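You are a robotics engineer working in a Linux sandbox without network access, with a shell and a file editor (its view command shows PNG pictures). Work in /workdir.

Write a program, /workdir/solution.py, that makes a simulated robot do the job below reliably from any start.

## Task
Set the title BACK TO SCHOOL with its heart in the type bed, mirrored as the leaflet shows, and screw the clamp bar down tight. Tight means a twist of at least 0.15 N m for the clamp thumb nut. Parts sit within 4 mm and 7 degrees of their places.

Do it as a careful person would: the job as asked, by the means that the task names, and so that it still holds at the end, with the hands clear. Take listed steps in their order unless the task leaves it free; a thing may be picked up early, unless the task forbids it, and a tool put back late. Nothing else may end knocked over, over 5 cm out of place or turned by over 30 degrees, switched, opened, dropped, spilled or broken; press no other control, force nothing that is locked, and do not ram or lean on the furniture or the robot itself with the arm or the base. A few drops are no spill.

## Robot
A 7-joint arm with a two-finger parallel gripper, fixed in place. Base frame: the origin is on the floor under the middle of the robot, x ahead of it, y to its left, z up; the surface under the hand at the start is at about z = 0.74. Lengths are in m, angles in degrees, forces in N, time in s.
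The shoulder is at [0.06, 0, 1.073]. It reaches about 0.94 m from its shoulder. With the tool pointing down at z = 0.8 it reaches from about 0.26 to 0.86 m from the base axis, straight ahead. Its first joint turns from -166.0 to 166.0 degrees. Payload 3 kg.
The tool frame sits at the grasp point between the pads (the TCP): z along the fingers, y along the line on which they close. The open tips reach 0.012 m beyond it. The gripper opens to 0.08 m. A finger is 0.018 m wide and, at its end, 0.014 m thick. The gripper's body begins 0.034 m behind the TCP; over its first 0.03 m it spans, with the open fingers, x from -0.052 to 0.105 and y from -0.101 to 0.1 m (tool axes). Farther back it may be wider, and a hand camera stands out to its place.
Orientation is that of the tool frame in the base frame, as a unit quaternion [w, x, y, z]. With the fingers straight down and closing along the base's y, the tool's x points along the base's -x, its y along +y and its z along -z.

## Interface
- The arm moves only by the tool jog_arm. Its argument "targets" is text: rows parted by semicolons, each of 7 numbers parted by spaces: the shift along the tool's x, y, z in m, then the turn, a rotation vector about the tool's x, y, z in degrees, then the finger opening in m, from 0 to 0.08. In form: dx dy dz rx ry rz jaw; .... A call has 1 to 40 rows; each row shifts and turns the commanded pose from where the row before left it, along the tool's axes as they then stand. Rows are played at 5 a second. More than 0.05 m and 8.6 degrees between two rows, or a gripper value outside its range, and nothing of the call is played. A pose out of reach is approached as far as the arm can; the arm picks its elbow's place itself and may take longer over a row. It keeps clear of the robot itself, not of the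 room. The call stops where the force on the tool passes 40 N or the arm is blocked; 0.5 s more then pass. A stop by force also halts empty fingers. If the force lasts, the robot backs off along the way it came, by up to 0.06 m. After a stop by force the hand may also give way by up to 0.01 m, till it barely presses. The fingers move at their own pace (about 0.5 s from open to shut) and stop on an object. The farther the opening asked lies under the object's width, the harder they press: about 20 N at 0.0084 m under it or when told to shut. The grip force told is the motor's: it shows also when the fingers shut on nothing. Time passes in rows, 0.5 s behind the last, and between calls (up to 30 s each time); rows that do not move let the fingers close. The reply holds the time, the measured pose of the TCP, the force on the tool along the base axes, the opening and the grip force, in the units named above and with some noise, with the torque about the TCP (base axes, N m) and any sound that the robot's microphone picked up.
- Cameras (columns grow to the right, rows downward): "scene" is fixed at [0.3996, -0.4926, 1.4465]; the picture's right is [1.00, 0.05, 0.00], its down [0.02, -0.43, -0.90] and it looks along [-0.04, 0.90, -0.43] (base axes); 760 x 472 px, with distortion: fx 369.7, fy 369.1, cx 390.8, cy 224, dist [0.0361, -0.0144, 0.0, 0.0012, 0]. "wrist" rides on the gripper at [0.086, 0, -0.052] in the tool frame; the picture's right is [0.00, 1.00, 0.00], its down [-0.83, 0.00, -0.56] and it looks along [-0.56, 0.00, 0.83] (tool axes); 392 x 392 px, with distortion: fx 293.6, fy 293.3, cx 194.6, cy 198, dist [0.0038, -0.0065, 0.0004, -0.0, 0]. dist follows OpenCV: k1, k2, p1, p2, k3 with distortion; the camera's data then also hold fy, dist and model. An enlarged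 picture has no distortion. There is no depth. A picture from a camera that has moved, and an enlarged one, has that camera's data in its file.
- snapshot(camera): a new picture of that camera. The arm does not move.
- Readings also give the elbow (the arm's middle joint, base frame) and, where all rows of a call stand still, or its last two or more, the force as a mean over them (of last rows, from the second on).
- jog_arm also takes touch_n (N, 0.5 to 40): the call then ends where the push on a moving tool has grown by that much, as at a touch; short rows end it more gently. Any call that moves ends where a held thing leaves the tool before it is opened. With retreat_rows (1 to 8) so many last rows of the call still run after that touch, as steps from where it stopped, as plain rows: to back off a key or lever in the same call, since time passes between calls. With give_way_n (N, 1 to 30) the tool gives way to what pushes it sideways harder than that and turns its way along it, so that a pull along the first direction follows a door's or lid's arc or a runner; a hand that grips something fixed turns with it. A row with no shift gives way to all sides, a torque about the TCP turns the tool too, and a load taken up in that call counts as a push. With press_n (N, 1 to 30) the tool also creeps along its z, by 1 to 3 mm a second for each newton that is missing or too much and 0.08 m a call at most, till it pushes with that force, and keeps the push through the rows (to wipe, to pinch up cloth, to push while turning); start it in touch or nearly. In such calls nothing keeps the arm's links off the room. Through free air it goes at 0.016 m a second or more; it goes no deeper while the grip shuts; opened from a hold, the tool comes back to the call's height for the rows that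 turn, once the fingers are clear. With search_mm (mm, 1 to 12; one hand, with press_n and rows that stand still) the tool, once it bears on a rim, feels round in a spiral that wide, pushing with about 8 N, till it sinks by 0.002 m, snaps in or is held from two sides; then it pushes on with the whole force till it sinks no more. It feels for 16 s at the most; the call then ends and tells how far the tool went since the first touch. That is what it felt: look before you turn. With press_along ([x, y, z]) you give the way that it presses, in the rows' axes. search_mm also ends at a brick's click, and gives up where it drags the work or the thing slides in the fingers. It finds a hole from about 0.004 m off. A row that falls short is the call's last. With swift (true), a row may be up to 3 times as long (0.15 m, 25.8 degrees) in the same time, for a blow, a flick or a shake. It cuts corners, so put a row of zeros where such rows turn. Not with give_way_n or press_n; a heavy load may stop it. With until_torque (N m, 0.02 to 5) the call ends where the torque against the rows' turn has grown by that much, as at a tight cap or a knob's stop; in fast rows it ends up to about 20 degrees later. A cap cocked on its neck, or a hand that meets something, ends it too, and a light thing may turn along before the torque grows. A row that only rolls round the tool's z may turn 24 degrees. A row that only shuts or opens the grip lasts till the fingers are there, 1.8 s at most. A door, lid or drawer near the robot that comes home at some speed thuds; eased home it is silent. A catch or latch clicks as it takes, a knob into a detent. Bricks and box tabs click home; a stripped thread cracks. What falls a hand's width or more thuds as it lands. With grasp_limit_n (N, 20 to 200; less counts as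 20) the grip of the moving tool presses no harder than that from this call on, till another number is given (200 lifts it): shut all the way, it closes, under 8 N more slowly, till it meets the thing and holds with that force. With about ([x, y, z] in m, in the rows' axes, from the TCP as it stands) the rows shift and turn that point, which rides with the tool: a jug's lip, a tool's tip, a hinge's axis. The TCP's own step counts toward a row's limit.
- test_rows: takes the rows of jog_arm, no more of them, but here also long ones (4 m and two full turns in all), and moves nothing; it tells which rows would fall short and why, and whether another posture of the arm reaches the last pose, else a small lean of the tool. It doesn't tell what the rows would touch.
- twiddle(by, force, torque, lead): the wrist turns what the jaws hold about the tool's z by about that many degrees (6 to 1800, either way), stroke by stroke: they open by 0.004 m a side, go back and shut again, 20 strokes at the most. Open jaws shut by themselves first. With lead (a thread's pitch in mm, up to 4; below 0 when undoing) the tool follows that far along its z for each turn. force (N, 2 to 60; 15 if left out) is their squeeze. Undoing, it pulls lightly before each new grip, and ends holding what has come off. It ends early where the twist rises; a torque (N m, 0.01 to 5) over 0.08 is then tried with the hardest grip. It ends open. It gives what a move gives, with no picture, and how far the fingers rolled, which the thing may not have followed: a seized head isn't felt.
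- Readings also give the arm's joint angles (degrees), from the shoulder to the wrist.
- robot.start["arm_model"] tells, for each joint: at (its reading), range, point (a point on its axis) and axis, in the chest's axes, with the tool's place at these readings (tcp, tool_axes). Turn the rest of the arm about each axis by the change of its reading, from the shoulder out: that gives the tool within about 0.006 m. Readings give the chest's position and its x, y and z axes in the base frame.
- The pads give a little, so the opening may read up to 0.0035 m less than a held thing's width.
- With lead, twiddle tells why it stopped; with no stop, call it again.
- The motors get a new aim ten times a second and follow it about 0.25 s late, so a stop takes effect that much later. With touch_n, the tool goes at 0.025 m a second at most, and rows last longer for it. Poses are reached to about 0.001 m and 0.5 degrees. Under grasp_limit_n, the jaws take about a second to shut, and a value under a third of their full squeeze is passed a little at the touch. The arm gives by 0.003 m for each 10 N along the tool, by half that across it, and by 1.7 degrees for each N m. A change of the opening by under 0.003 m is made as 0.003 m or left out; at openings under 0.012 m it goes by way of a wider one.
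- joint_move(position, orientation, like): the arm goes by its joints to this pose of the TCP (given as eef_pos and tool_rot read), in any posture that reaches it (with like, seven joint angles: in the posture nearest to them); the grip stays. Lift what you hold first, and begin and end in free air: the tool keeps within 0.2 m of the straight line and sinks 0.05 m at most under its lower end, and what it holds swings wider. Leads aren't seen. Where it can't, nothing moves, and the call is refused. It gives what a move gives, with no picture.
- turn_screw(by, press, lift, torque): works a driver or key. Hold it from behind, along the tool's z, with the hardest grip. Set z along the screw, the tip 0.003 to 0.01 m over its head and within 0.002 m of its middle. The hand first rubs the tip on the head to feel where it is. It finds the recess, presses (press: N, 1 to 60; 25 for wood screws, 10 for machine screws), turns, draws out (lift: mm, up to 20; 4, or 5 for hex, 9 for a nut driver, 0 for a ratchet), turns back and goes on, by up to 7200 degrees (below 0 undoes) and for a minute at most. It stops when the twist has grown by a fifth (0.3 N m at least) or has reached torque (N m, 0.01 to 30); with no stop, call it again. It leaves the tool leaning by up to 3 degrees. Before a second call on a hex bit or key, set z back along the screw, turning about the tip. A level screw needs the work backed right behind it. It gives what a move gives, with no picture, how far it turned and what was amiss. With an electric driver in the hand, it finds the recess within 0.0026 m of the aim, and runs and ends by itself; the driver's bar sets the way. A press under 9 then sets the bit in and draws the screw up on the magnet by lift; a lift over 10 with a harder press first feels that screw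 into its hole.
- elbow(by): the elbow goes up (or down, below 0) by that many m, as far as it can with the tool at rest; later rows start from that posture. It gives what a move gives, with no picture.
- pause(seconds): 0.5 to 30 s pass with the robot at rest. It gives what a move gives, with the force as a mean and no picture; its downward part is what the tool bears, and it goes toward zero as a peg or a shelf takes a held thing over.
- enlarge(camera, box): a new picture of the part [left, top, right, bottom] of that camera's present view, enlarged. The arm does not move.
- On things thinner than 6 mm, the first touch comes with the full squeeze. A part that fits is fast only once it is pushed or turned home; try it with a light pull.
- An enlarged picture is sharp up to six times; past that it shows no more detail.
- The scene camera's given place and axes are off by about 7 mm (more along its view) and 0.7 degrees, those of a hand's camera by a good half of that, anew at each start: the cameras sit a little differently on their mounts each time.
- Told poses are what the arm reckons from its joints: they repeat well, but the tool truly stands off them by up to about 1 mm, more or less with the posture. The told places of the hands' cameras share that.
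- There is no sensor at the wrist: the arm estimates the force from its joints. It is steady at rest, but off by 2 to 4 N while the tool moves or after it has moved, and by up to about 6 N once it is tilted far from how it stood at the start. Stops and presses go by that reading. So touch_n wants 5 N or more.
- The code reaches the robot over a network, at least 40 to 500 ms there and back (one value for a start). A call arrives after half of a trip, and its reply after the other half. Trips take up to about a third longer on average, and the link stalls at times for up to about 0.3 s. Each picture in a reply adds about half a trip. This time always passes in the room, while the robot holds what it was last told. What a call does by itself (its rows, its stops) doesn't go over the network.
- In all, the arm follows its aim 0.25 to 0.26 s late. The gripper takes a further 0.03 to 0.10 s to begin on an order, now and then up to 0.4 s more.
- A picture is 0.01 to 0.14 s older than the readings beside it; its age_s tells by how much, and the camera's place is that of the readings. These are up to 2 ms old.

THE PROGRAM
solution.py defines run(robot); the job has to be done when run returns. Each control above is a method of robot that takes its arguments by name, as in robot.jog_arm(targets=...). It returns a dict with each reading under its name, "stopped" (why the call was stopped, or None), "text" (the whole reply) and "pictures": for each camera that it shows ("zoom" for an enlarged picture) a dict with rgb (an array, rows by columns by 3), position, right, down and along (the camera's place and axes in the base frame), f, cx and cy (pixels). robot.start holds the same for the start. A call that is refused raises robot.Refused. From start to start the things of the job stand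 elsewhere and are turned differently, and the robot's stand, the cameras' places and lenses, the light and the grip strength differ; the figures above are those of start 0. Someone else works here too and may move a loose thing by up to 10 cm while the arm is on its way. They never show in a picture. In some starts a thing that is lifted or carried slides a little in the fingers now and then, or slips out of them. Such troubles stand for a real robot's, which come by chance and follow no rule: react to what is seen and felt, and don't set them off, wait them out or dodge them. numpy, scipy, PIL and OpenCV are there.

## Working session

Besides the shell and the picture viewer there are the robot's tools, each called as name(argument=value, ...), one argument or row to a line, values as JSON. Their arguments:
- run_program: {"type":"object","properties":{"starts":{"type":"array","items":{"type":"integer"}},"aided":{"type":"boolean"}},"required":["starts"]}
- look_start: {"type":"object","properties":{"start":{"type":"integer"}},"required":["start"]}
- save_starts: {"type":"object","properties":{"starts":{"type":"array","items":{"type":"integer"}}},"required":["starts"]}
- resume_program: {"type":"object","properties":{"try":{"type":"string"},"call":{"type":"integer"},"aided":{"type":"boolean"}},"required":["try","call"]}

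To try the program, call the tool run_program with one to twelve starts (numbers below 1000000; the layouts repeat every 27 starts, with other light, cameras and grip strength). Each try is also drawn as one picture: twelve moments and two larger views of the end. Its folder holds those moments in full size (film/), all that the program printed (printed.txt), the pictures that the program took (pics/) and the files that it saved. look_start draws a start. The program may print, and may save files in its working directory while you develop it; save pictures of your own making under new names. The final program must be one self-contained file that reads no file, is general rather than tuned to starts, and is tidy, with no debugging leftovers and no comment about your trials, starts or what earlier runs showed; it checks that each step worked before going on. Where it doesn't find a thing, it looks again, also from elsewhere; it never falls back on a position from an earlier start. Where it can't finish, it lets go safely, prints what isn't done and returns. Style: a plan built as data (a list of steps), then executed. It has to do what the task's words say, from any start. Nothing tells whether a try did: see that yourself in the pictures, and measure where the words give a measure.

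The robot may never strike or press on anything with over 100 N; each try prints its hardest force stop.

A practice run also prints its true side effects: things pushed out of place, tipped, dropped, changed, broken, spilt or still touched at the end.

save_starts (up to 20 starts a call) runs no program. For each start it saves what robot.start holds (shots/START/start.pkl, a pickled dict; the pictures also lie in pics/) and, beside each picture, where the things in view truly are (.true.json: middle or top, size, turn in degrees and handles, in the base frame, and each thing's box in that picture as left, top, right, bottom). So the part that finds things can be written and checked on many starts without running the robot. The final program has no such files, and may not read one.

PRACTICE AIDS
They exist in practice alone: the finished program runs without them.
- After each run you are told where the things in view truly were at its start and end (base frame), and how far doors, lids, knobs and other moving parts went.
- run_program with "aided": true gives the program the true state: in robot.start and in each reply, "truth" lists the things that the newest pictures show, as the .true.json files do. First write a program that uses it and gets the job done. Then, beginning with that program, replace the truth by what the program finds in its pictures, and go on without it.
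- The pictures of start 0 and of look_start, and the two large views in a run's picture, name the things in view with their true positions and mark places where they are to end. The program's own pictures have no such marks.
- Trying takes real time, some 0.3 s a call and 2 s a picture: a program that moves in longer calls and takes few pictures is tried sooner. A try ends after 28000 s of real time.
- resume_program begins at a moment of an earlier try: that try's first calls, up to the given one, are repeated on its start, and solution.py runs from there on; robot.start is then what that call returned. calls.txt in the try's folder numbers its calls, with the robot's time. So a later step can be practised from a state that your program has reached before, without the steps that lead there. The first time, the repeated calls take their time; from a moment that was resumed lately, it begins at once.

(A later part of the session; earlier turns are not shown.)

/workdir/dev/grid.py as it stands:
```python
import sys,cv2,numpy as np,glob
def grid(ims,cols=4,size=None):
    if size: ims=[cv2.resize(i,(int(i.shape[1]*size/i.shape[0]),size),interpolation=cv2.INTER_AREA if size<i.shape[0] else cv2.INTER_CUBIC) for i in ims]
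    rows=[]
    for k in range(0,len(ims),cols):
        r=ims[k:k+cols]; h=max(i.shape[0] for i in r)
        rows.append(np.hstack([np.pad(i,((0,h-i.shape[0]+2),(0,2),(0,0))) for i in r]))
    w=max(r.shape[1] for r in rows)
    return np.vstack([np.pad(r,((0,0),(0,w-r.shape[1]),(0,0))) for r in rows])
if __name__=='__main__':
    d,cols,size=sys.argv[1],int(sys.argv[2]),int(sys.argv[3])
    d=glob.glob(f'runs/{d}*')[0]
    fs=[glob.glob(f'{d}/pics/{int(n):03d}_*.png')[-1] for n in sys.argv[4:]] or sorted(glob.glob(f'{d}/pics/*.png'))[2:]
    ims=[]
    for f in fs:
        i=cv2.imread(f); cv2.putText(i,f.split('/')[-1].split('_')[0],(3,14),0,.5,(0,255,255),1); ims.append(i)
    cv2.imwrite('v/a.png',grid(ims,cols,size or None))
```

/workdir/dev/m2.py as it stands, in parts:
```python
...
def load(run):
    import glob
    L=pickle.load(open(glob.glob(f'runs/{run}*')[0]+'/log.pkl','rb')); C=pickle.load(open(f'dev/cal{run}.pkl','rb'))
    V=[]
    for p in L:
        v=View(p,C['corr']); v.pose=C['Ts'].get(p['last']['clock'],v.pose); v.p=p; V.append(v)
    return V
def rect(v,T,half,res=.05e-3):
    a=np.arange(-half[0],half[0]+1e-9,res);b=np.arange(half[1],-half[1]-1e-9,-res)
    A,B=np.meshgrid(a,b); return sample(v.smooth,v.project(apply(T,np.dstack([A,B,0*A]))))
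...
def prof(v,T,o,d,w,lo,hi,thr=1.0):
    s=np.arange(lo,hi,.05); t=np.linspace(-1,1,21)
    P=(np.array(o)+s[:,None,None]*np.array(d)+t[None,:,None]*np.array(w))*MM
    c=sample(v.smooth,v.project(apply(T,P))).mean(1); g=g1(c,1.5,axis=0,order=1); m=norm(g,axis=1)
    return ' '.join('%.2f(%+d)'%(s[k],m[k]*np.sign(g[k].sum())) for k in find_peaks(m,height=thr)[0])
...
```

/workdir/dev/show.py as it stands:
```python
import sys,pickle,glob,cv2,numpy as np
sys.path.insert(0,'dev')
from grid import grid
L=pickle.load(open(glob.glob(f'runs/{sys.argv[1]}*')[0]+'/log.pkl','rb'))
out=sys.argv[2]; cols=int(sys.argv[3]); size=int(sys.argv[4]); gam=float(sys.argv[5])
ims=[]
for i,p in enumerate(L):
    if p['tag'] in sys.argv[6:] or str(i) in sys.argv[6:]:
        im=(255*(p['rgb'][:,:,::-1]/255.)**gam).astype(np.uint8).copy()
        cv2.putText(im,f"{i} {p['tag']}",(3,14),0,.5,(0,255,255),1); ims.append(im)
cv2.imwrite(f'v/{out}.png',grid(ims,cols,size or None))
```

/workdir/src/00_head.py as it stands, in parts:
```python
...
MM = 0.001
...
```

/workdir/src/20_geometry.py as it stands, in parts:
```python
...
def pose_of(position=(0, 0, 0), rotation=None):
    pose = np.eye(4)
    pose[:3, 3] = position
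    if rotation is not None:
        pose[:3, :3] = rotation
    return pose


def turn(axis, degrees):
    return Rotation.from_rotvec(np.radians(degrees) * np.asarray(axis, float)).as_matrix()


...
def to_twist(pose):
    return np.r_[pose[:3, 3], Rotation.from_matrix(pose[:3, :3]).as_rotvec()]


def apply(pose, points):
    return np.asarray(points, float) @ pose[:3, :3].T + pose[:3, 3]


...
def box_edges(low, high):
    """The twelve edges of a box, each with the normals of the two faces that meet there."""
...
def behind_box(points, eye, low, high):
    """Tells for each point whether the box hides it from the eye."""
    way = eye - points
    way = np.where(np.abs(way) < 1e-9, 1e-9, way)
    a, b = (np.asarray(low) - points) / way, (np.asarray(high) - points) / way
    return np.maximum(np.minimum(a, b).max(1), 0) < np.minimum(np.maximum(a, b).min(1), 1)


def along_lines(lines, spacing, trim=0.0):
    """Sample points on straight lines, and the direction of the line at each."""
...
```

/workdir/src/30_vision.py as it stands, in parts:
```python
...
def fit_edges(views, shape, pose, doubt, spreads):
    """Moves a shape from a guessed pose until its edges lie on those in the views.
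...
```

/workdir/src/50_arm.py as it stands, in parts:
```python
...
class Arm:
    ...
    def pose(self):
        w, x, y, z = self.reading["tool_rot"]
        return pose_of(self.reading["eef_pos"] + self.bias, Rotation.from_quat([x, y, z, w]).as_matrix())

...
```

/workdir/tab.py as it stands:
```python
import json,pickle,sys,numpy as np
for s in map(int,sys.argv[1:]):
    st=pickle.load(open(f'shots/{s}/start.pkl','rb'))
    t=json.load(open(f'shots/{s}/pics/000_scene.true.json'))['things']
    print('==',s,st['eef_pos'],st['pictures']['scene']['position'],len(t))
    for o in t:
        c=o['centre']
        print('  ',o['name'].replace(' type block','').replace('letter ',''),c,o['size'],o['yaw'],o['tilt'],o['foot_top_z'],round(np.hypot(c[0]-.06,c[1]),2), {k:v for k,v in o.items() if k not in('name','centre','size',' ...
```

View /workdir/v/g.png

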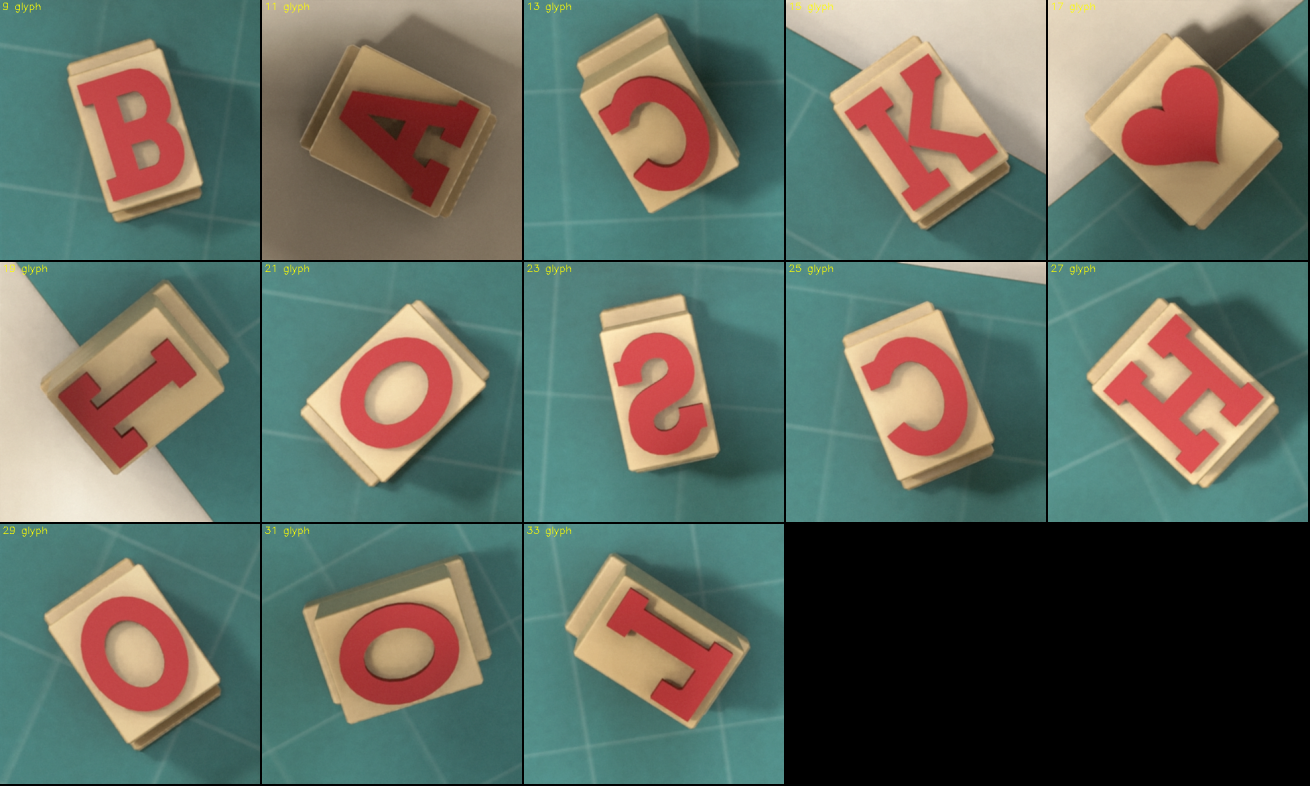

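View /workdir/v/a.png

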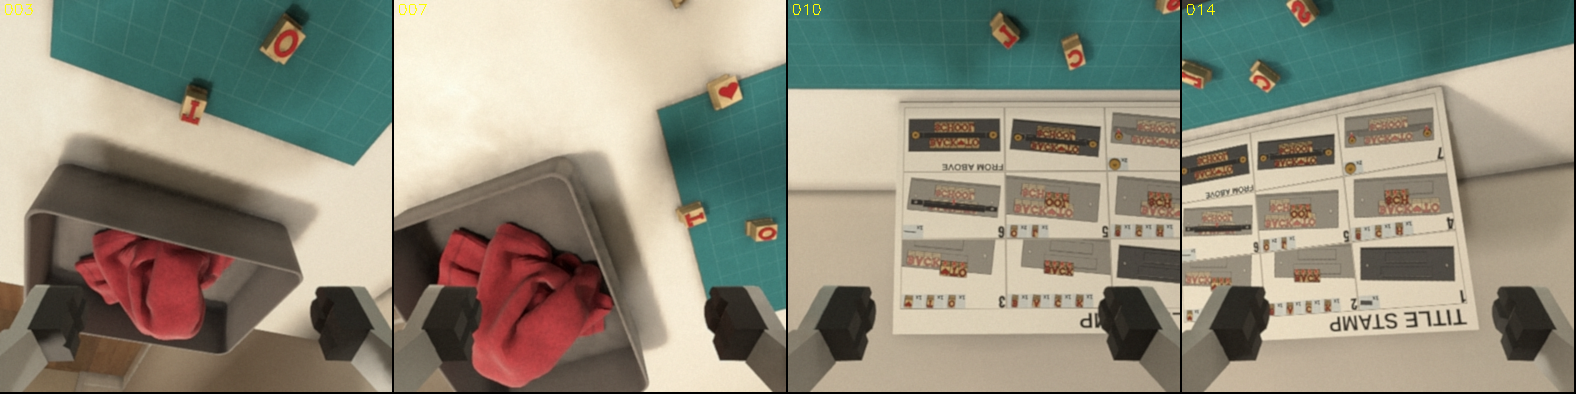

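```bash
cd /workdir && cat > dev/gl0.py <<'E'
import sys; sys.path.insert(0,'dev')
from m2 import *
V=load('007')
for i,v in enumerate(V):
    print(i,v.p['tag'],round(v.f),v.eye*1000,v.pose[:3,2])
for t in V[9].p['truth']: print(t)
E
python3 dev/gl0.py; python3 tab.py 6; cat dev/p3.py
```

```text
0 fing 876 [ 357.59   -2.1  1030.32] [ 0.24  0.01 -0.97]
1 fing 876 [ 357.59   -2.1  1030.32] [ 0.24  0.01 -0.97]
2 fing 877 [ 357.59   -2.1  1030.32] [ 0.24  0.01 -0.97]
3 fing 877 [ 357.59   -2.1  1030.32] [ 0.24  0.01 -0.97]
4 fing 878 [ 357.59   -2.1  1030.32] [ 0.24  0.01 -0.97]
5 fing 878 [ 357.59   -2.1  1030.32] [ 0.24  0.01 -0.97]
6 fing 878 [ 357.59   -2.1  1030.32] [ 0.24  0.01 -0.97]
7 fing 878 [ 357.59   -2.1  1030.32] [ 0.24  0.01 -0.97]
8 wide 293 [621.34  83.49 959.18] [ 0.    0.01 -1.  ]
9 glyph 1744 [621.34  83.49 959.18] [ 0.    0.01 -1.  ]
10 wide 293 [ 394.95 -383.21  953.11] [ 0.01  0.01 -1.  ]
11 glyph 1744 [ 394.95 -383.21  953.11] [ 0.01  0.01 -1.  ]
12 wide 293 [721.88 -32.12 954.56] [ 0.22 -0.   -0.98]
13 glyph 1742 [721.88 -32.12 954.56] [ 0.22 -0.   -0.98]
14 wide 293 [507.82 248.26 959.44] [-0.01  0.01 -1.  ]
15 glyph 1742 [507.82 248.26 959.44] [-0.01  0.01 -1.  ]
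16 wide 293 [ 504.32 -364.19  959.65] [ 0.    0.01 -1.  ]
17 glyph 1744 [ 504.32 -364.19  959.65] [ 0.    0.01 -1.  ]
18 wide 293 [ 591.7  -399.65  954.78] [ 0.18 -0.13 -0.98]
19 glyph 1742 [ 591.7  -399.65  954.78] [ 0.18 -0.13 -0.98]
20 wide 293 [574.98  78.13 959.15] [ 0.    0.01 -1.  ]
21 glyph 1742 [574.98  78.13 959.15] [ 0.    0.01 -1.  ]
22 wide 293 [688.49  42.52 957.84] [ 0.1   0.01 -0.99]
23 glyph 1744 [688.49  42.52 957.84] [ 0.1   0.01 -0.99]
24 wide 293 [525.93  63.69 958.64] [-0.    0.01 -1.  ]
25 glyph 1742 [525.93  63.69 958.64] [-0.    0.01 -1.  ]
26 wide 293 [ 604.49 -266.43  959.48] [ 0.02  0.   -1.  ]
27 glyph 1742 [ 604.49 -266.43  959.48] [ 0.02  0.   -1.  ]
28 wide 293 [554.69 212.92 959.69] [-0.  0. -1.]
29 glyph 1742 [554.69 212.92 959.69] [-0.  0. -1.]
30 wide 293 [ 638.12 -329.94  954.59] [ 0.2  -0.1  -0.97]
31 glyph 1744 [ 638.12 -329.94  954.59] [ 0.2  -0.1  -0.97]
32 wide 293 [ 705.76 -107.64  955.  ] [ 0.19 -0.02 -0.98]
33 glyph 1744 [ 705.76 -107.64  955.  ] [ 0.19 -0.02 -0.98]
34 wide 293 [ 654.72 -152.    959.16] [ 0.09  0.01 -1.  ]
35 bar 1419 [ 654.72 -152.    959.16] [ 0.09  0.01 -1.  ]
36 wide 293 [ 518.02 -152.42  888.45] [ 0.77  0.01 -0.64]
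37 bar 1421 [ 518.02 -152.42  888.45] [ 0.77  0.01 -0.64]
38 wide 293 [ 650.29 -289.75  901.84] [ 0.11  0.69 -0.71]
39 bar 1419 [ 650.29 -289.75  901.84] [ 0.11  0.69 -0.71]
40 wide 293 [673.11 156.45 948.99] [ 0.17  0.01 -0.98]
41 nut 1742 [673.11 156.45 948.99] [ 0.17  0.01 -0.98]
42 wide 293 [549.13 156.01 874.67] [ 0.79  0.01 -0.62]
43 nut 1742 [549.13 156.01 874.67] [ 0.79  0.01 -0.62]
name
centre
size
yaw
tilt
foot_top_z
== 6 [0.3945, -0.2336, 1.0203] [0.4039 0.4953 1.2846] 16
   steel type bed [0.513, -0.086, 0.759] [0.25, 0.092, 0.03] 20.0 1 [0.741, 0.777] 0.46 
   b [0.621, 0.086, 0.758] [0.016, 0.03, 0.023] -64.0 0 [0.746, 0.769] 0.57 
   a [0.397, -0.381, 0.752] [0.02, 0.03, 0.023] 105.0 0 [0.74, 0.763] 0.51 
   c [0.765, -0.032, 0.758] [0.018, 0.03, 0.023] 117.0 0 [0.746, 0.769] 0.71 
   k [0.505, 0.25, 0.758] [0.02, 0.03, 0.023] -25.0 0 [0.746, 0.769] 0.51 
   heart [0.505, -0.362, 0.758] [0.022, 0.03, 0.023] 97.0 0 [0.746, 0.769] 0.57 
   t [0.628, -0.424, 0.758] [0.018, 0.03, 0.023] -177.0 0 [0.746, 0.769] 0.71 
   o [0.573, 0.081, 0.758] [0.019, 0.03, 0.023] -127.0 0 [0.746, 0.769] 0.52 
   s [0.707, 0.046, 0.758] [0.016, 0.03, 0.023] -74.0 0 [0.746, 0.769] 0.65 
   c [0.524, 0.066, 0.758] [0.018, 0.03, 0.023] 121.0 0 [0.746, 0.769] 0.47 
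   h [0.606, -0.266, 0.758] [0.02, 0.03, 0.023] -69.0 0 [0.746, 0.769] 0.61 
   o [0.552, 0.216, 0.758] [0.019, 0.03, 0.023] 149.0 0 [0.746, 0.769] 0.54 
   o [0.676, -0.348, 0.758] [0.019, 0.03, 0.023] -11.0 0 [0.746, 0.769] 0.71 
   l [0.742, -0.11, 0.758] [0.016, 0.03, 0.023] 138.0 0 [0.746, 0.769] 0.69 
   black clamp bar [0.67, -0.05, 0.759] [0.24, 0.016, 0.013] -90.0 0 [0.753, 0.766] 0.61 
   clamp thumb nut [0.706, 0.158, 0.751] [0.022, 0.022, 0.011] 8.0 0 [0.746, 0.757] 0.67 
def run(robot):
    a=A(robot)
    TT=robot.start['truth']
    T={t['name']:np.array(t['centre']) for t in TT}
    a.move([.42,0,.95],down(0,20))
    for jaw in (.08,.05,.024,.0):
        a.move(a.p,jaw=jaw); a.last=robot.pause(seconds=.5)
        p,R=pose(a.last)
        for s in (-1,1): zoom(a,p+R@[0,s*(jaw/2+.008),-.002],.04,'fing')
    a.move(a.p,jaw=.08)
    for t in TT:
        c=np.array(t['centre'])
        if 'block' in t['name'] and t['tilt']==0:
            b=np.degrees(np.arctan2(c[1],c[0]-.06))
            view(a,c,.2,b,max(0,(np.hypot(c[0]-.06,c[1])-.6)*120)); a.pic(box=[0,0,392,392],tag='wide'); zoom(a,c+[0,0,.01],.036,'glyph')['truth']=t
    c=T['black clamp bar']; y=np.radians([t for t in TT if 'bar' in t['name']][0]['yaw']); e=np.array([np.cos(y),np.sin(y),0])
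    for yaw,obl in((0,5),(0,50),(80,45)):
        view(a,c+e*.1,.2,yaw,obl); a.pic(box=[0,0,392,392],tag='wide'); zoom(a,c+e*.1,.055,'bar')
    c=T['clamp thumb nut']
    for yaw,obl in((0,10),(0,52)):
        view(a,c,.2,yaw,obl); a.pic(box=[0,0,392,392],tag='wide'); zoom(a,c,.03,'nut')
    a.save()
    a.move([.55,0,.85],down(80),.03)
    def show(tag):
        r=robot.pause(seconds=.5); p,R=pose(r)
        print('   ',tag,np.round((p-a.p)*1000,2),np.round(Rot.from_matrix(R@a.R.T).as_rotvec(degrees=True),2),r['joint angles'])
    show('0');show('0')
    for d in [[.0003,0,0]]*8+[[0,-.0002,0]]*8+[[0,0,.003],[0,0,-.003]]*3+[[0,0,.02],[0,0,-.02]]*2+[[.003,0,0],[-.003,0,0]]*2:
        a.move(a.p+d); show(d)
    for d in [[0,0,.2]]*6+[[.2,0,0]]*6+[[0,0,2],[0,0,-2],[0,2,0],[0,-2,0]]:
        a.move(a.p,Rot.from_rotvec(d,degrees=True).as_matrix()@a.R); show(d)
```

```bash
cd /workdir && cat > dev/gl1.py <<'E'
import sys; sys.path.insert(0,'dev')
from m2 import *
V=load('007')
class B:
    def __init__(s,w): s.w=w
    def edges(s,eye):
        h=s.w/2
        bx=np.array([[[-h,-15,0],[h,15,5]],[[-h,-12,5],[h,12,21]]])*MM
        P,T=along_lines([e for b in bx for e,n1,n2 in box_edges(*b) if max((eye-e[0])@n1,(eye-e[0])@n2)>0],.001,.001)
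        ok=~(behind_box(P,eye,bx[0,0]+1e-4,bx[0,1]-1e-4)|behind_box(P,eye,bx[1,0]+1e-4,bx[1,1]-1e-4))
        return P[ok],T[ok]
ims=[];out=[]
for v in V:
    if v.p['tag']!='glyph': continue
    t=v.p['truth']; w=t['size'][0]*1000
    T0=pose_of([*t['centre'][:2],t['foot_top_z'][0]],turn(Z,t['yaw']))
    T,s=fit_edges([v],B(w),T0,[2,2,.05,.05,.05,2],[.7,.5,.3,.2])
    print(t['name'],w,'sup %.2f'%s,(to_twist(inv(T0)@T)*[1e3,1e3,1e3,57.3,57.3,57.3]).round(1),'eye',apply(inv(T),v.eye)*1000,'| x',prof(v,T,[0,11,20.8],X,Y*.3,-13,13,1.5))
    im=rect(v,T@pose_of([0,0,.023]),(.012,.013),.08e-3); ims.append(im[:,:,::-1].astype('u1')); out.append((t['name'],T,v))
cv2.imwrite('v/a.png',grid(ims,5))
pickle.dump([(n,rect(v,T@pose_of([0,0,.023]),(.012,.013),.02e-3)) for n,T,v in out],open('dev/glyphs.pkl','wb'))
E
python3 dev/gl1.py
```

```text
letter b type block 16.0 sup 0.85 [ 0.2  0.6  0.   0.  -0.   0. ] eye [  2.2   -1.29 213.17] | x -8.10(+21) -4.60(-1) 5.70(+2) 8.20(-19)
letter a type block 20.0 sup 0.89 [ 0.1 -0.6  0.   0.  -0.   0.3] eye [ -1.67   3.22 213.1 ] | x -10.35(+11) -10.05(-5) 1.10(+1) 3.20(+1) 9.90(-7) 10.30(-12) 11.25(+4)
letter c type block 18.0 sup 0.75 [ 0.1 -0.8 -0.1 -0.   0.1 -0.1] eye [ 18.95  39.29 208.67] | x -8.85(+20) 8.35(-16) 9.70(-11) 12.80(+1)
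letter k type block 20.0 sup 0.75 [ 0.1  0.5 -0.   0.  -0.  -0.4] eye [  3.24  -0.91 213.44] | x -9.80(-2) -9.40(+11) -8.80(-2) -2.75(+5) 0.70(-5) 8.40(+4) 10.00(-20)
heart type block 22.0 sup 0.84 [ 0.  -0.7 -0.  -0.  -0.   0.2] eye [ -2.11   1.6  213.69] | x -10.75(+7) 10.50(-16) 10.80(-14)
letter t type block 18.0 sup 0.76 [-0.7  0.   0.  -0.  -0.   0.1] eye [ 35.82 -26.33 208.74] | x -9.25(-17) 8.70(+2) 9.20(+5) 9.60(-2) 10.45(+2) 10.90(-4) 11.30(+8)
letter o type block 19.0 sup 0.88 [-0.4  0.4 -0.  -0.  -0.  -0. ] eye [  1.47   2.78 213.17] | x -11.90(-1) -10.65(-2) -10.30(-1) -9.35(+22) 9.50(-24)
letter s type block 16.0 sup 0.77 [-0.1  1.  -0.  -0.  -0.   1. ] eye [ -2.   -19.8  211.87] | x -7.70(+15) -7.45(+16) 7.80(-21)
letter c type block 18.0 sup 0.81 [-0.1 -0.6 -0.  -0.  -0.   0.1] eye [ -2.91   0.08 212.68] | x -8.75(+22) 8.45(-15) 8.75(-18) 9.75(+2) 10.05(+1)
letter h type block 20.0 sup 0.87 [ 0.2  0.7 -0.   0.   0.   0.2] eye [ -0.31  -2.21 213.51] | x -9.95(+21) -8.50(-1) -7.50(-1) -7.10(+1) -6.10(+1) -2.85(+2) 1.00(-1) 7.65(+2) 9.95(-26) 11.40(+1) 11.80(+1)
letter o type block 19.0 sup 0.87 [-0.4 -0.5 -0.  -0.   0.  -0.4] eye [ -3.55   1.72 213.7 ] | x -9.45(+21) 9.40(-20) 12.80(+2)
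letter o type block 19.0 sup 0.84 [ 0.8  0.1 -0.  -0.  -0.  -0.2] eye [-41.46  10.27 208.63] | x -12.65(+3) -12.00(+2) -9.45(+18) 9.45(-16)
letter l type block 16.0 sup 0.80 [-0.3 -0.6 -0.  -0.  -0.1  0.3] eye [ 29.24  22.89 208.97] | x -8.60(-1) -8.00(+20) -0.20(-1) 5.40(+1) 6.50(+1) 7.80(-18) 10.05(-7) 11.60(+3)
```

View /workdir/v/a.png

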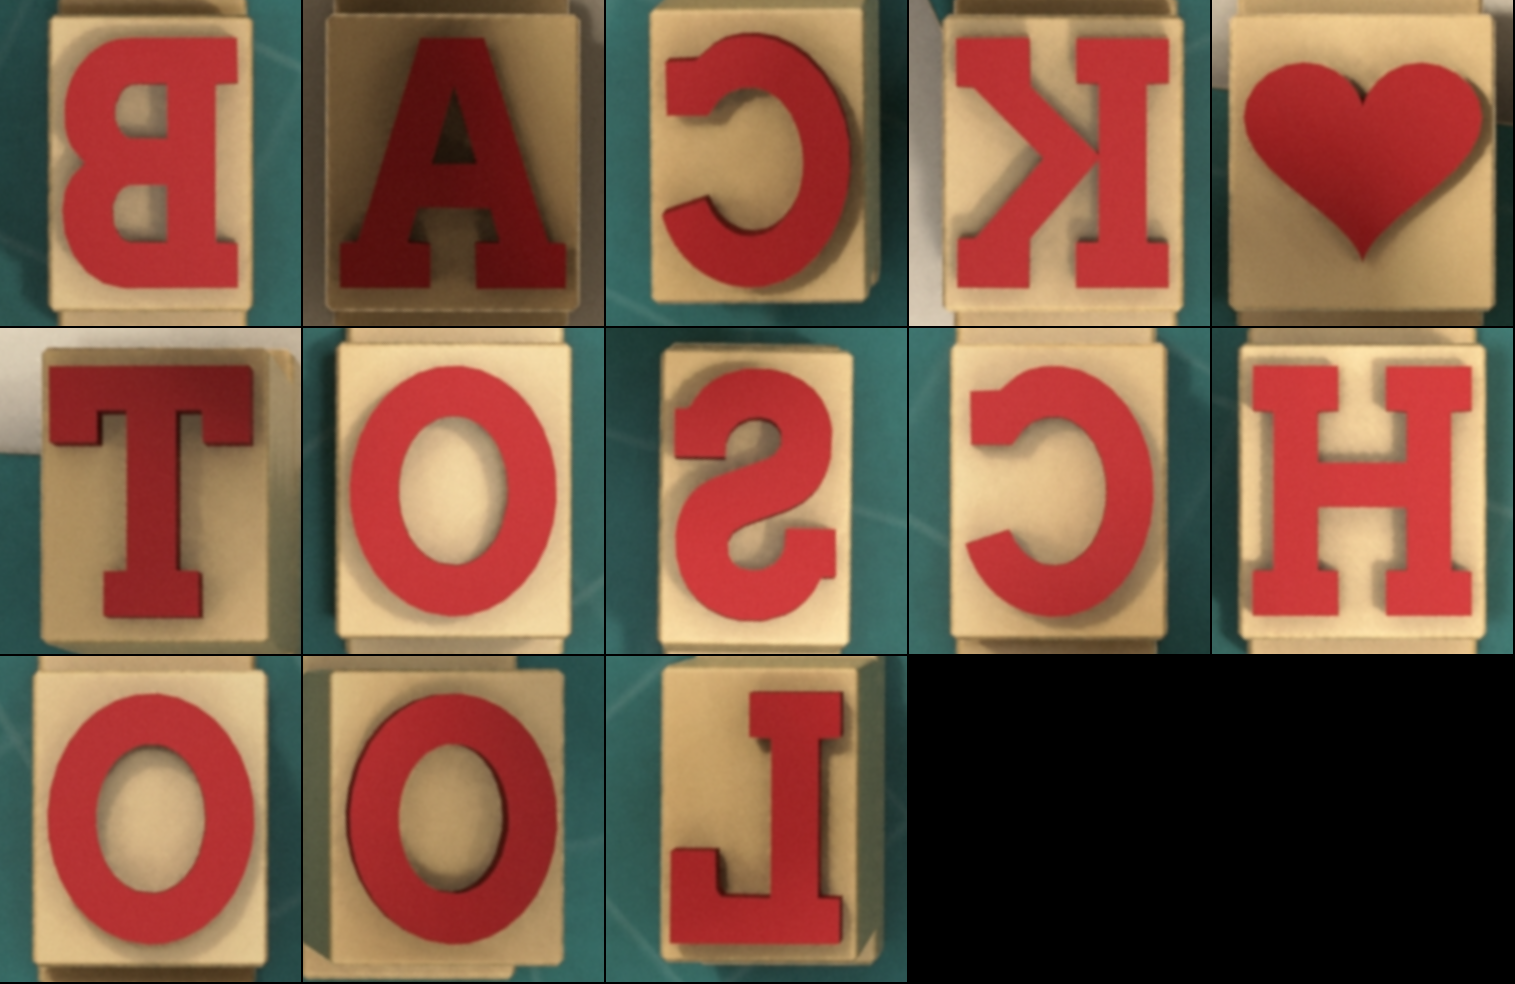

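```bash
cd /workdir && cat > dev/gl2.py <<'E'
import sys; sys.path.insert(0,'dev')
from m2 import *
G=pickle.load(open('dev/glyphs.pkl','rb'))
ims=[];res={}
for k,(n,im) in enumerate(G):
    r=np.log(im[...,0]+8)-np.log(im[...,1]+8)
    core=cv2.erode((r>.8).astype('u1'),np.ones((25,25))).astype('f4'); 
    out=(cv2.dilate((r>.6).astype('u1'),np.ones((25,25)))==0)&(cv2.dilate((r>.6).astype('u1'),np.ones((45,45)))>0); out=out.astype('f4')
    bl=lambda a:cv2.GaussianBlur(a,(0,0),15)
    g=im[...,1]; gi=bl(g*core)/(bl(core)+1e-9); go=bl(g*out)/(bl(out)+1e-9)
    m=(((g<(gi+go)/2)&(cv2.dilate(core,np.ones((45,45)))>0))|(core>0)).astype('u1')
    m=(cv2.GaussianBlur(m.astype('f4'),(0,0),2)>.5).astype('u1')
    ys,xs=np.nonzero(m); x0,x1,y0,y1=(xs.min()-600)*.02,(xs.max()-600)*.02,(650-ys.max())*.02,(650-ys.min())*.02
    print(n,'x %.2f %.2f w %.2f  y %.2f %.2f h %.2f'%(x0,x1,x1-x0,y0,y1,y1-y0))
    cx,cy=(xs.min()+xs.max())/2,(ys.min()+ys.max())/2
    m2=cv2.warpAffine(m,np.array([[-1,0,2*cx],[0,-1,2*cy]]),m.shape[::-1])
    print('   half-turn IoU %.3f'%((m&m2).sum()/(m|m2).sum()))
    cs,_=cv2.findContours(m,cv2.RETR_LIST,cv2.CHAIN_APPROX_NONE)
    cs=sorted([cv2.approxPolyDP(c,6,True)[:,0] for c in cs if cv2.contourArea(c)>3000],key=lambda c:-cv2.contourArea(c))
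    d=im[:,:,::-1].astype('u1').copy(); cv2.polylines(d,cs,True,(255,255,0),3)
    if n[7:9]=='s ': d[(m!=m2)]=(255,0,0)
    ims.append(d)
    if k in (0,1,3,4,5,6,7,8,9,12):
        for c in cs: print('     ',' '.join('%d,%d'%(round((x-cx)*.2),round((cy-y)*.2)) for x,y in c))
cv2.imwrite('v/a.png',grid(ims,7,240))
E
python3 dev/gl2.py
```

```text
letter b type block x -7.04 7.00 w 14.04  y -10.02 10.10 h 20.12
   half-turn IoU 0.664
      68,99 63,101 -27,98 -38,94 -48,88 -60,73 -68,51 -68,31 -65,16 -54,0 -63,-13 -68,-23 -70,-38 -69,-55 -61,-75 -51,-88 -38,-96 -20,-101 70,-99 70,-66 66,-63 56,-62 52,-60 52,60 55,62 68,63 70,65
      -22,-20 -15,-18 10,-18 13,-20 14,-57 12,-62 -16,-62 -24,-58 -29,-50 -30,-36 -26,-26
      -19,60 -10,62 13,61 14,30 12,21 -13,20 -19,21 -23,25 -28,34 -28,44 -23,55
letter a type block x -9.10 9.02 w 18.12  y -10.06 10.02 h 20.08
   half-turn IoU 0.292
      -26,100 -75,-57 -82,-62 -90,-66 -90,-98 -86,-100 -19,-99 -18,-94 -18,-66 -22,-62 -29,-61 -32,-59 -32,-48 -30,-40 -26,-36 -6,-35 22,-37 27,-36 32,-43 35,-61 24,-62 18,-65 20,-100 89,-100 90,-66 79,-61 71,-46 25,99 23,100
      0,51 5,48 4,45 10,26 16,17 15,4 10,0 3,2 -11,1 -14,3 -13,8 -18,5 -16,9 -13,9 -12,13 -14,14 -14,19 -10,19 -7,40 -4,44 -3,49
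letter c type block x -7.50 7.64 w 15.14  y -9.96 10.44 h 20.40
   half-turn IoU 0.553
letter k type block x -8.28 8.76 w 17.04  y -10.02 10.10 h 20.12
   half-turn IoU 0.560
      -84,99 -84,62 -70,58 -18,5 -22,-4 -63,-52 -72,-58 -80,-59 -83,-61 -84,-99 -28,-100 -25,-60 22,-5 28,-1 29,-57 25,-61 13,-62 11,-64 11,-99 84,-100 85,-66 83,-63 72,-62 67,-58 68,61 83,63 85,65 85,98 82,100 12,99 11,65 13,63 26,62 29,59 29,14 25,11 -24,61 -26,96 -28,100
heart type block x -9.48 9.52 w 19.00  y -7.38 8.02 h 15.40
   half-turn IoU 0.447
      -62,75 -78,66 -86,59 -92,48 -95,34 -93,20 -86,6 -76,-6 -22,-52 -11,-64 -2,-77 2,-77 15,-60 76,-6 87,6 93,18 95,30 94,51 85,63 62,75 49,77 32,75 21,69 5,54 0,53 -9,64 -33,75 -49,77
letter t type block x -8.12 8.24 w 16.36  y -10.20 10.04 h 20.24
   half-turn IoU 0.479
      78,101 -81,100 -81,42 -77,37 -41,37 -39,39 -38,60 -22,62 -20,60 -20,-60 -21,-63 -38,-65 -38,-97 -36,-100 -18,-101 41,-100 41,-66 37,-63 26,-62 24,-58 24,60 26,62 41,60 42,41 45,37 81,37 82,95
letter o type block x -8.30 8.22 w 16.52  y -10.02 10.00 h 20.02
   half-turn IoU 0.977
      7,100 -13,99 -28,95 -42,86 -57,74 -66,61 -75,44 -80,24 -83,6 -82,-12 -77,-36 -72,-49 -62,-67 -49,-80 -36,-90 -22,-97 -4,-100 12,-100 28,-95 41,-88 55,-75 66,-62 74,-45 80,-27 83,-10 82,16 78,34 73,49 62,67 51,80 37,90 22,97
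      -2,60 15,57 31,43 36,34 41,21 44,2 39,-25 33,-38 20,-52 5,-59 -12,-57 -29,-45 -38,-28 -43,-6 -41,19 -33,39 -22,52 -12,58
letter s type block x -6.56 6.36 w 12.92  y -10.44 9.78 h 20.22
   half-turn IoU 0.923
      -8,101 -25,97 -32,93 -43,84 -52,71 -63,68 -64,31 -61,28 -25,28 -23,41 -19,49 -12,55 -2,59 11,57 16,54 20,46 20,39 10,30 -37,12 -51,1 -58,-10 -62,-21 -63,-45 -60,-62 -55,-74 -43,-87 -23,-98 -13,-101 5,-101 23,-96 31,-92 42,-83 53,-68 64,-66 64,-29 56,-26 25,-27 22,-44 19,-50 13,-56 4,-60 -7,-59 -17,-54 -21,-48 -22,-38 -17,-30 -9,-26 28,-12 46,0 53,9 59,24 61,53 59,65 53,76 39,91 27,97 16,100
letter c type block x -7.44 7.50 w 14.94  y -10.06 9.98 h 20.04
   half-turn IoU 0.531
      0,100 -24,98 -34,92 -48,81 -68,80 -72,78 -71,39 -69,37 -40,37 -22,55 -9,58 0,59 10,55 18,49 27,39 33,26 37,3 34,-22 26,-41 11,-55 -2,-59 -17,-57 -30,-47 -41,-31 -75,-43 -72,-53 -66,-65 -51,-83 -29,-96 -9,-100 8,-99 23,-95 38,-85 50,-74 58,-62 68,-42 72,-26 75,-8 74,15 71,33 64,52 55,67 42,81 31,90 17,97
letter h type block x -8.82 8.74 w 17.56  y -10.00 10.06 h 20.06
   half-turn IoU 0.919
      -86,100 -87,66 -86,64 -74,62 -71,60 -71,-60 -73,-63 -84,-63 -87,-66 -87,-99 -20,-100 -19,-66 -22,-63 -31,-61 -35,-54 -35,-16 -32,-13 32,-14 35,-17 36,-60 33,-63 22,-64 20,-65 20,-99 22,-100 87,-100 88,-66 75,-62 71,-55 72,61 86,63 88,65 87,98 20,99 19,67 20,64 35,61 35,24 23,22 -25,22 -31,23 -35,30 -35,56 -34,62 -19,64 -20,99
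letter o type block x -8.22 8.30 w 16.52  y -10.06 10.02 h 20.08
   half-turn IoU 0.979
letter o type block x -8.64 8.28 w 16.92  y -10.02 10.02 h 20.04
   half-turn IoU 0.960
letter l type block x -6.92 7.00 w 13.92  y -10.04 10.22 h 20.26
   half-turn IoU 0.347
      68,101 1,101 -5,100 -6,66 7,60 12,52 11,-59 9,-61 -23,-60 -27,-52 -29,-30 -31,-24 -66,-25 -69,-28 -69,-100 63,-101 68,-98 68,-64 54,-60 52,-56 52,41 53,60 58,63 67,65 69,66 70,94
```

View /workdir/v/a.png

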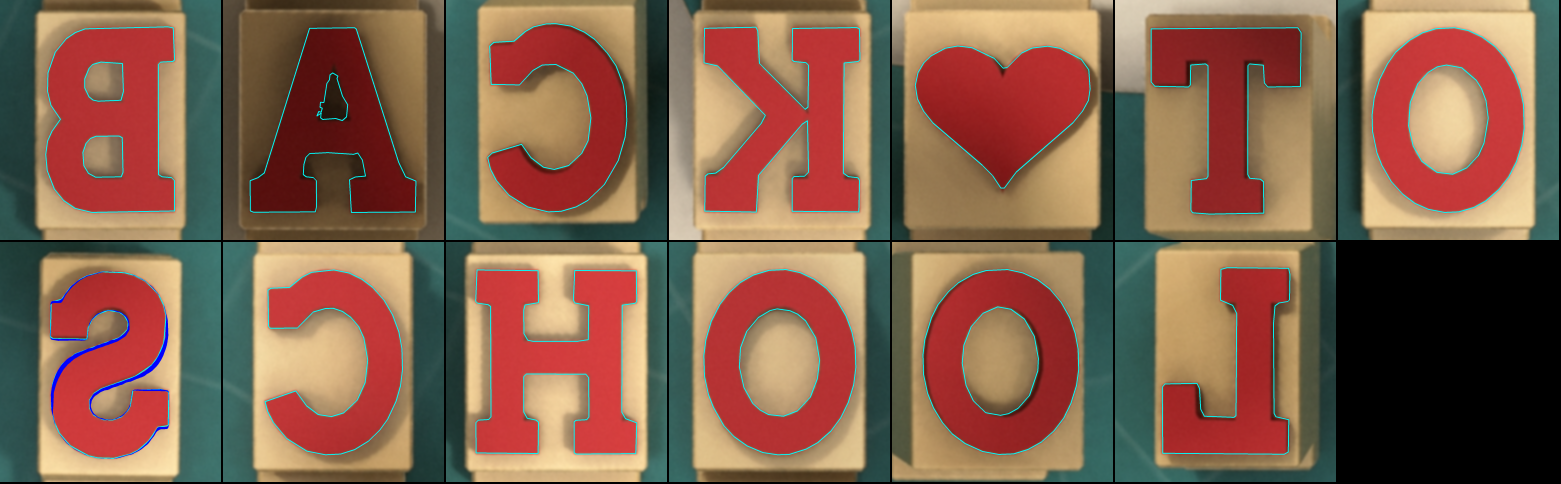

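```bash
cd /workdir
python3 - <<'E'
import pickle,json,numpy as np
for s in (0,27,54,1,28,55,2,29,5,9,13):
    st=pickle.load(open(f'shots/{s}/start.pkl','rb')); t=json.load(open(f'shots/{s}/pics/000_scene.true.json'))['things']
    print(s,st['chest position'],st['eef_pos'],t[0]['centre'],t[0]['yaw'],t[1]['centre'],st['arm_model']['joints'][1]['point'] if 'joints' in st['arm_model'] else '')
print(st['arm_model'])
for r in ('006_start17','009_start21','009_start22','009_start24'):
    L=pickle.load(open(f'runs/{r}/log.pkl','rb')); print(r,' '.join(f"{i}{p['tag']}" for i,p in enumerate(L)))
E
python3 dev/show.py 007 a 5 300 0.6 bar nut; python3 dev/show.py 009_start22 b 7 220 0.8 far near bed
```

```text
0 [0.0001, -0.0001, 1.0729] [0.0617, 0.4688, 0.9963] [0.53, 0.512, 0.761] 141.0 [0.576, 0.704, 0.758] 
27 [0.0001, 0.0001, 1.0729] [0.4178, -0.023, 1.0146] [0.53, 0.512, 0.761] 141.0 [0.576, 0.704, 0.758] 
54 [0.0, -0.0001, 1.073] [0.3957, 0.0236, 1.0656] [0.53, 0.512, 0.761] 141.0 [0.576, 0.704, 0.758] 
1 [-0.0003, 0.0, 1.073] [0.2447, 0.39, 1.077] [0.442, 0.513, 0.761] -45.0 [0.414, 0.776, 0.758] 
28 [0.0001, -0.0001, 1.073] [0.5178, 0.0675, 0.9956] [0.442, 0.513, 0.761] -45.0 [0.414, 0.776, 0.758] 
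55 [0.0, 0.0001, 1.073] [0.097, 0.4495, 1.0273] [0.442, 0.513, 0.761] -45.0 [0.414, 0.776, 0.758] 
2 [-0.0001, -0.0, 1.073] [0.4672, 0.1329, 1.0559] [0.575, 0.05, 0.761] -90.0 [0.74, -0.054, 0.758] 
29 [0.0001, 0.0003, 1.073] [0.4173, 0.1773, 1.0606] [0.575, 0.05, 0.761] -90.0 [0.74, -0.054, 0.758] 
5 [-0.0001, 0.0, 1.073] [0.3624, 0.3222, 1.0706] [0.326, 0.404, 0.758] -135.0 [0.402, 0.771, 0.758] 
9 [-0.0001, 0.0, 1.073] [0.1637, 0.3612, 1.0681] [0.558, 0.418, 0.761] -35.0 [0.588, 0.576, 0.758] 
13 [-0.0, 0.0, 1.0729] [0.0715, 0.5531, 1.0746] [0.513, 0.371, 0.761] -45.0 [0.599, 0.521, 0.758] 
{'at': [88.26, 0.86, 0.56, 116.95, -0.02, 62.2, 88.84], 'range': [[-164.0, 164.0], [-99.0, 99.0], [-164.0, 164.0], [6.0, 174.0], [-164.0, 164.0], [-33.0, 179.0], [-209.0, 119.0]], 'point': [[0.06, 0.0, 0.0], [0.06, 0.0, 0.0], [0.0601, 0.0047, 0.316], [0.0618, 0.0872, 0.3147], [0.0696, 0.4653, 0.2086], [0.0696, 0.4653, 0.2086], [0.0714, 0.5532, 0.1016]], 'axis': [[0.0, 0.0, 1.0], [-0.9995, 0.0304, 0.0], [0.0005, 0.0149, 0.9999], [-0.9998, 0.0206, 0.0001], [0.0182, 0.8843, -0.4665], [-0.9998, 0.0205, -0.0001], [0.0001, -0.0001, -1.0]], 'slides': [False, False, False, False, False, False, False], 'tcp': [0.0715, 0.5532, 0.0016], 'tool_axes': [[-1.0, 0.0002, -0.0001], [0.0002, 1.0, -0.0001], [0.0001, -0.0001, -1.0]]}
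006_start17 0fing 1fing 2fing 3fing 4fing 5fing 6fing 7fing 8fing 9fing 10fing 11fing 12bed 13bed 14bed 15bed 16bed 17bed 18bed 19bed 20bed 21bed 22bed 23bed 24bed 25bed 26bed 27bed 28bed 29bed 30bed 31bed 32bed 33bed 34bed 35bed 36bed 37bed 38bed 39bed 40bed 41bed 42bed 43bed 44bed 45bed 46bed 47bed 48bed 49bed 50bed 51bed 52bed 53bed 54bed 55bed 56bed 57h 58h 59h 60h 61h 62h 63h
009_start21 0wide 1far 2far 3wide 4far 5fing 6fing 7fing 8wide 9far 10far 11bed 12bed
009_start22 0wide 1far 2far 3far 4wide 5far 6far 7fing 8fing 9fing 10wide 11bed 12bed 13near
009_start24 0wide 1far 2far 3far 4wide 5far 6far 7fing 8fing 9fing 10wide 11far 12far 13bed 14bed 15near 16near 17near
```

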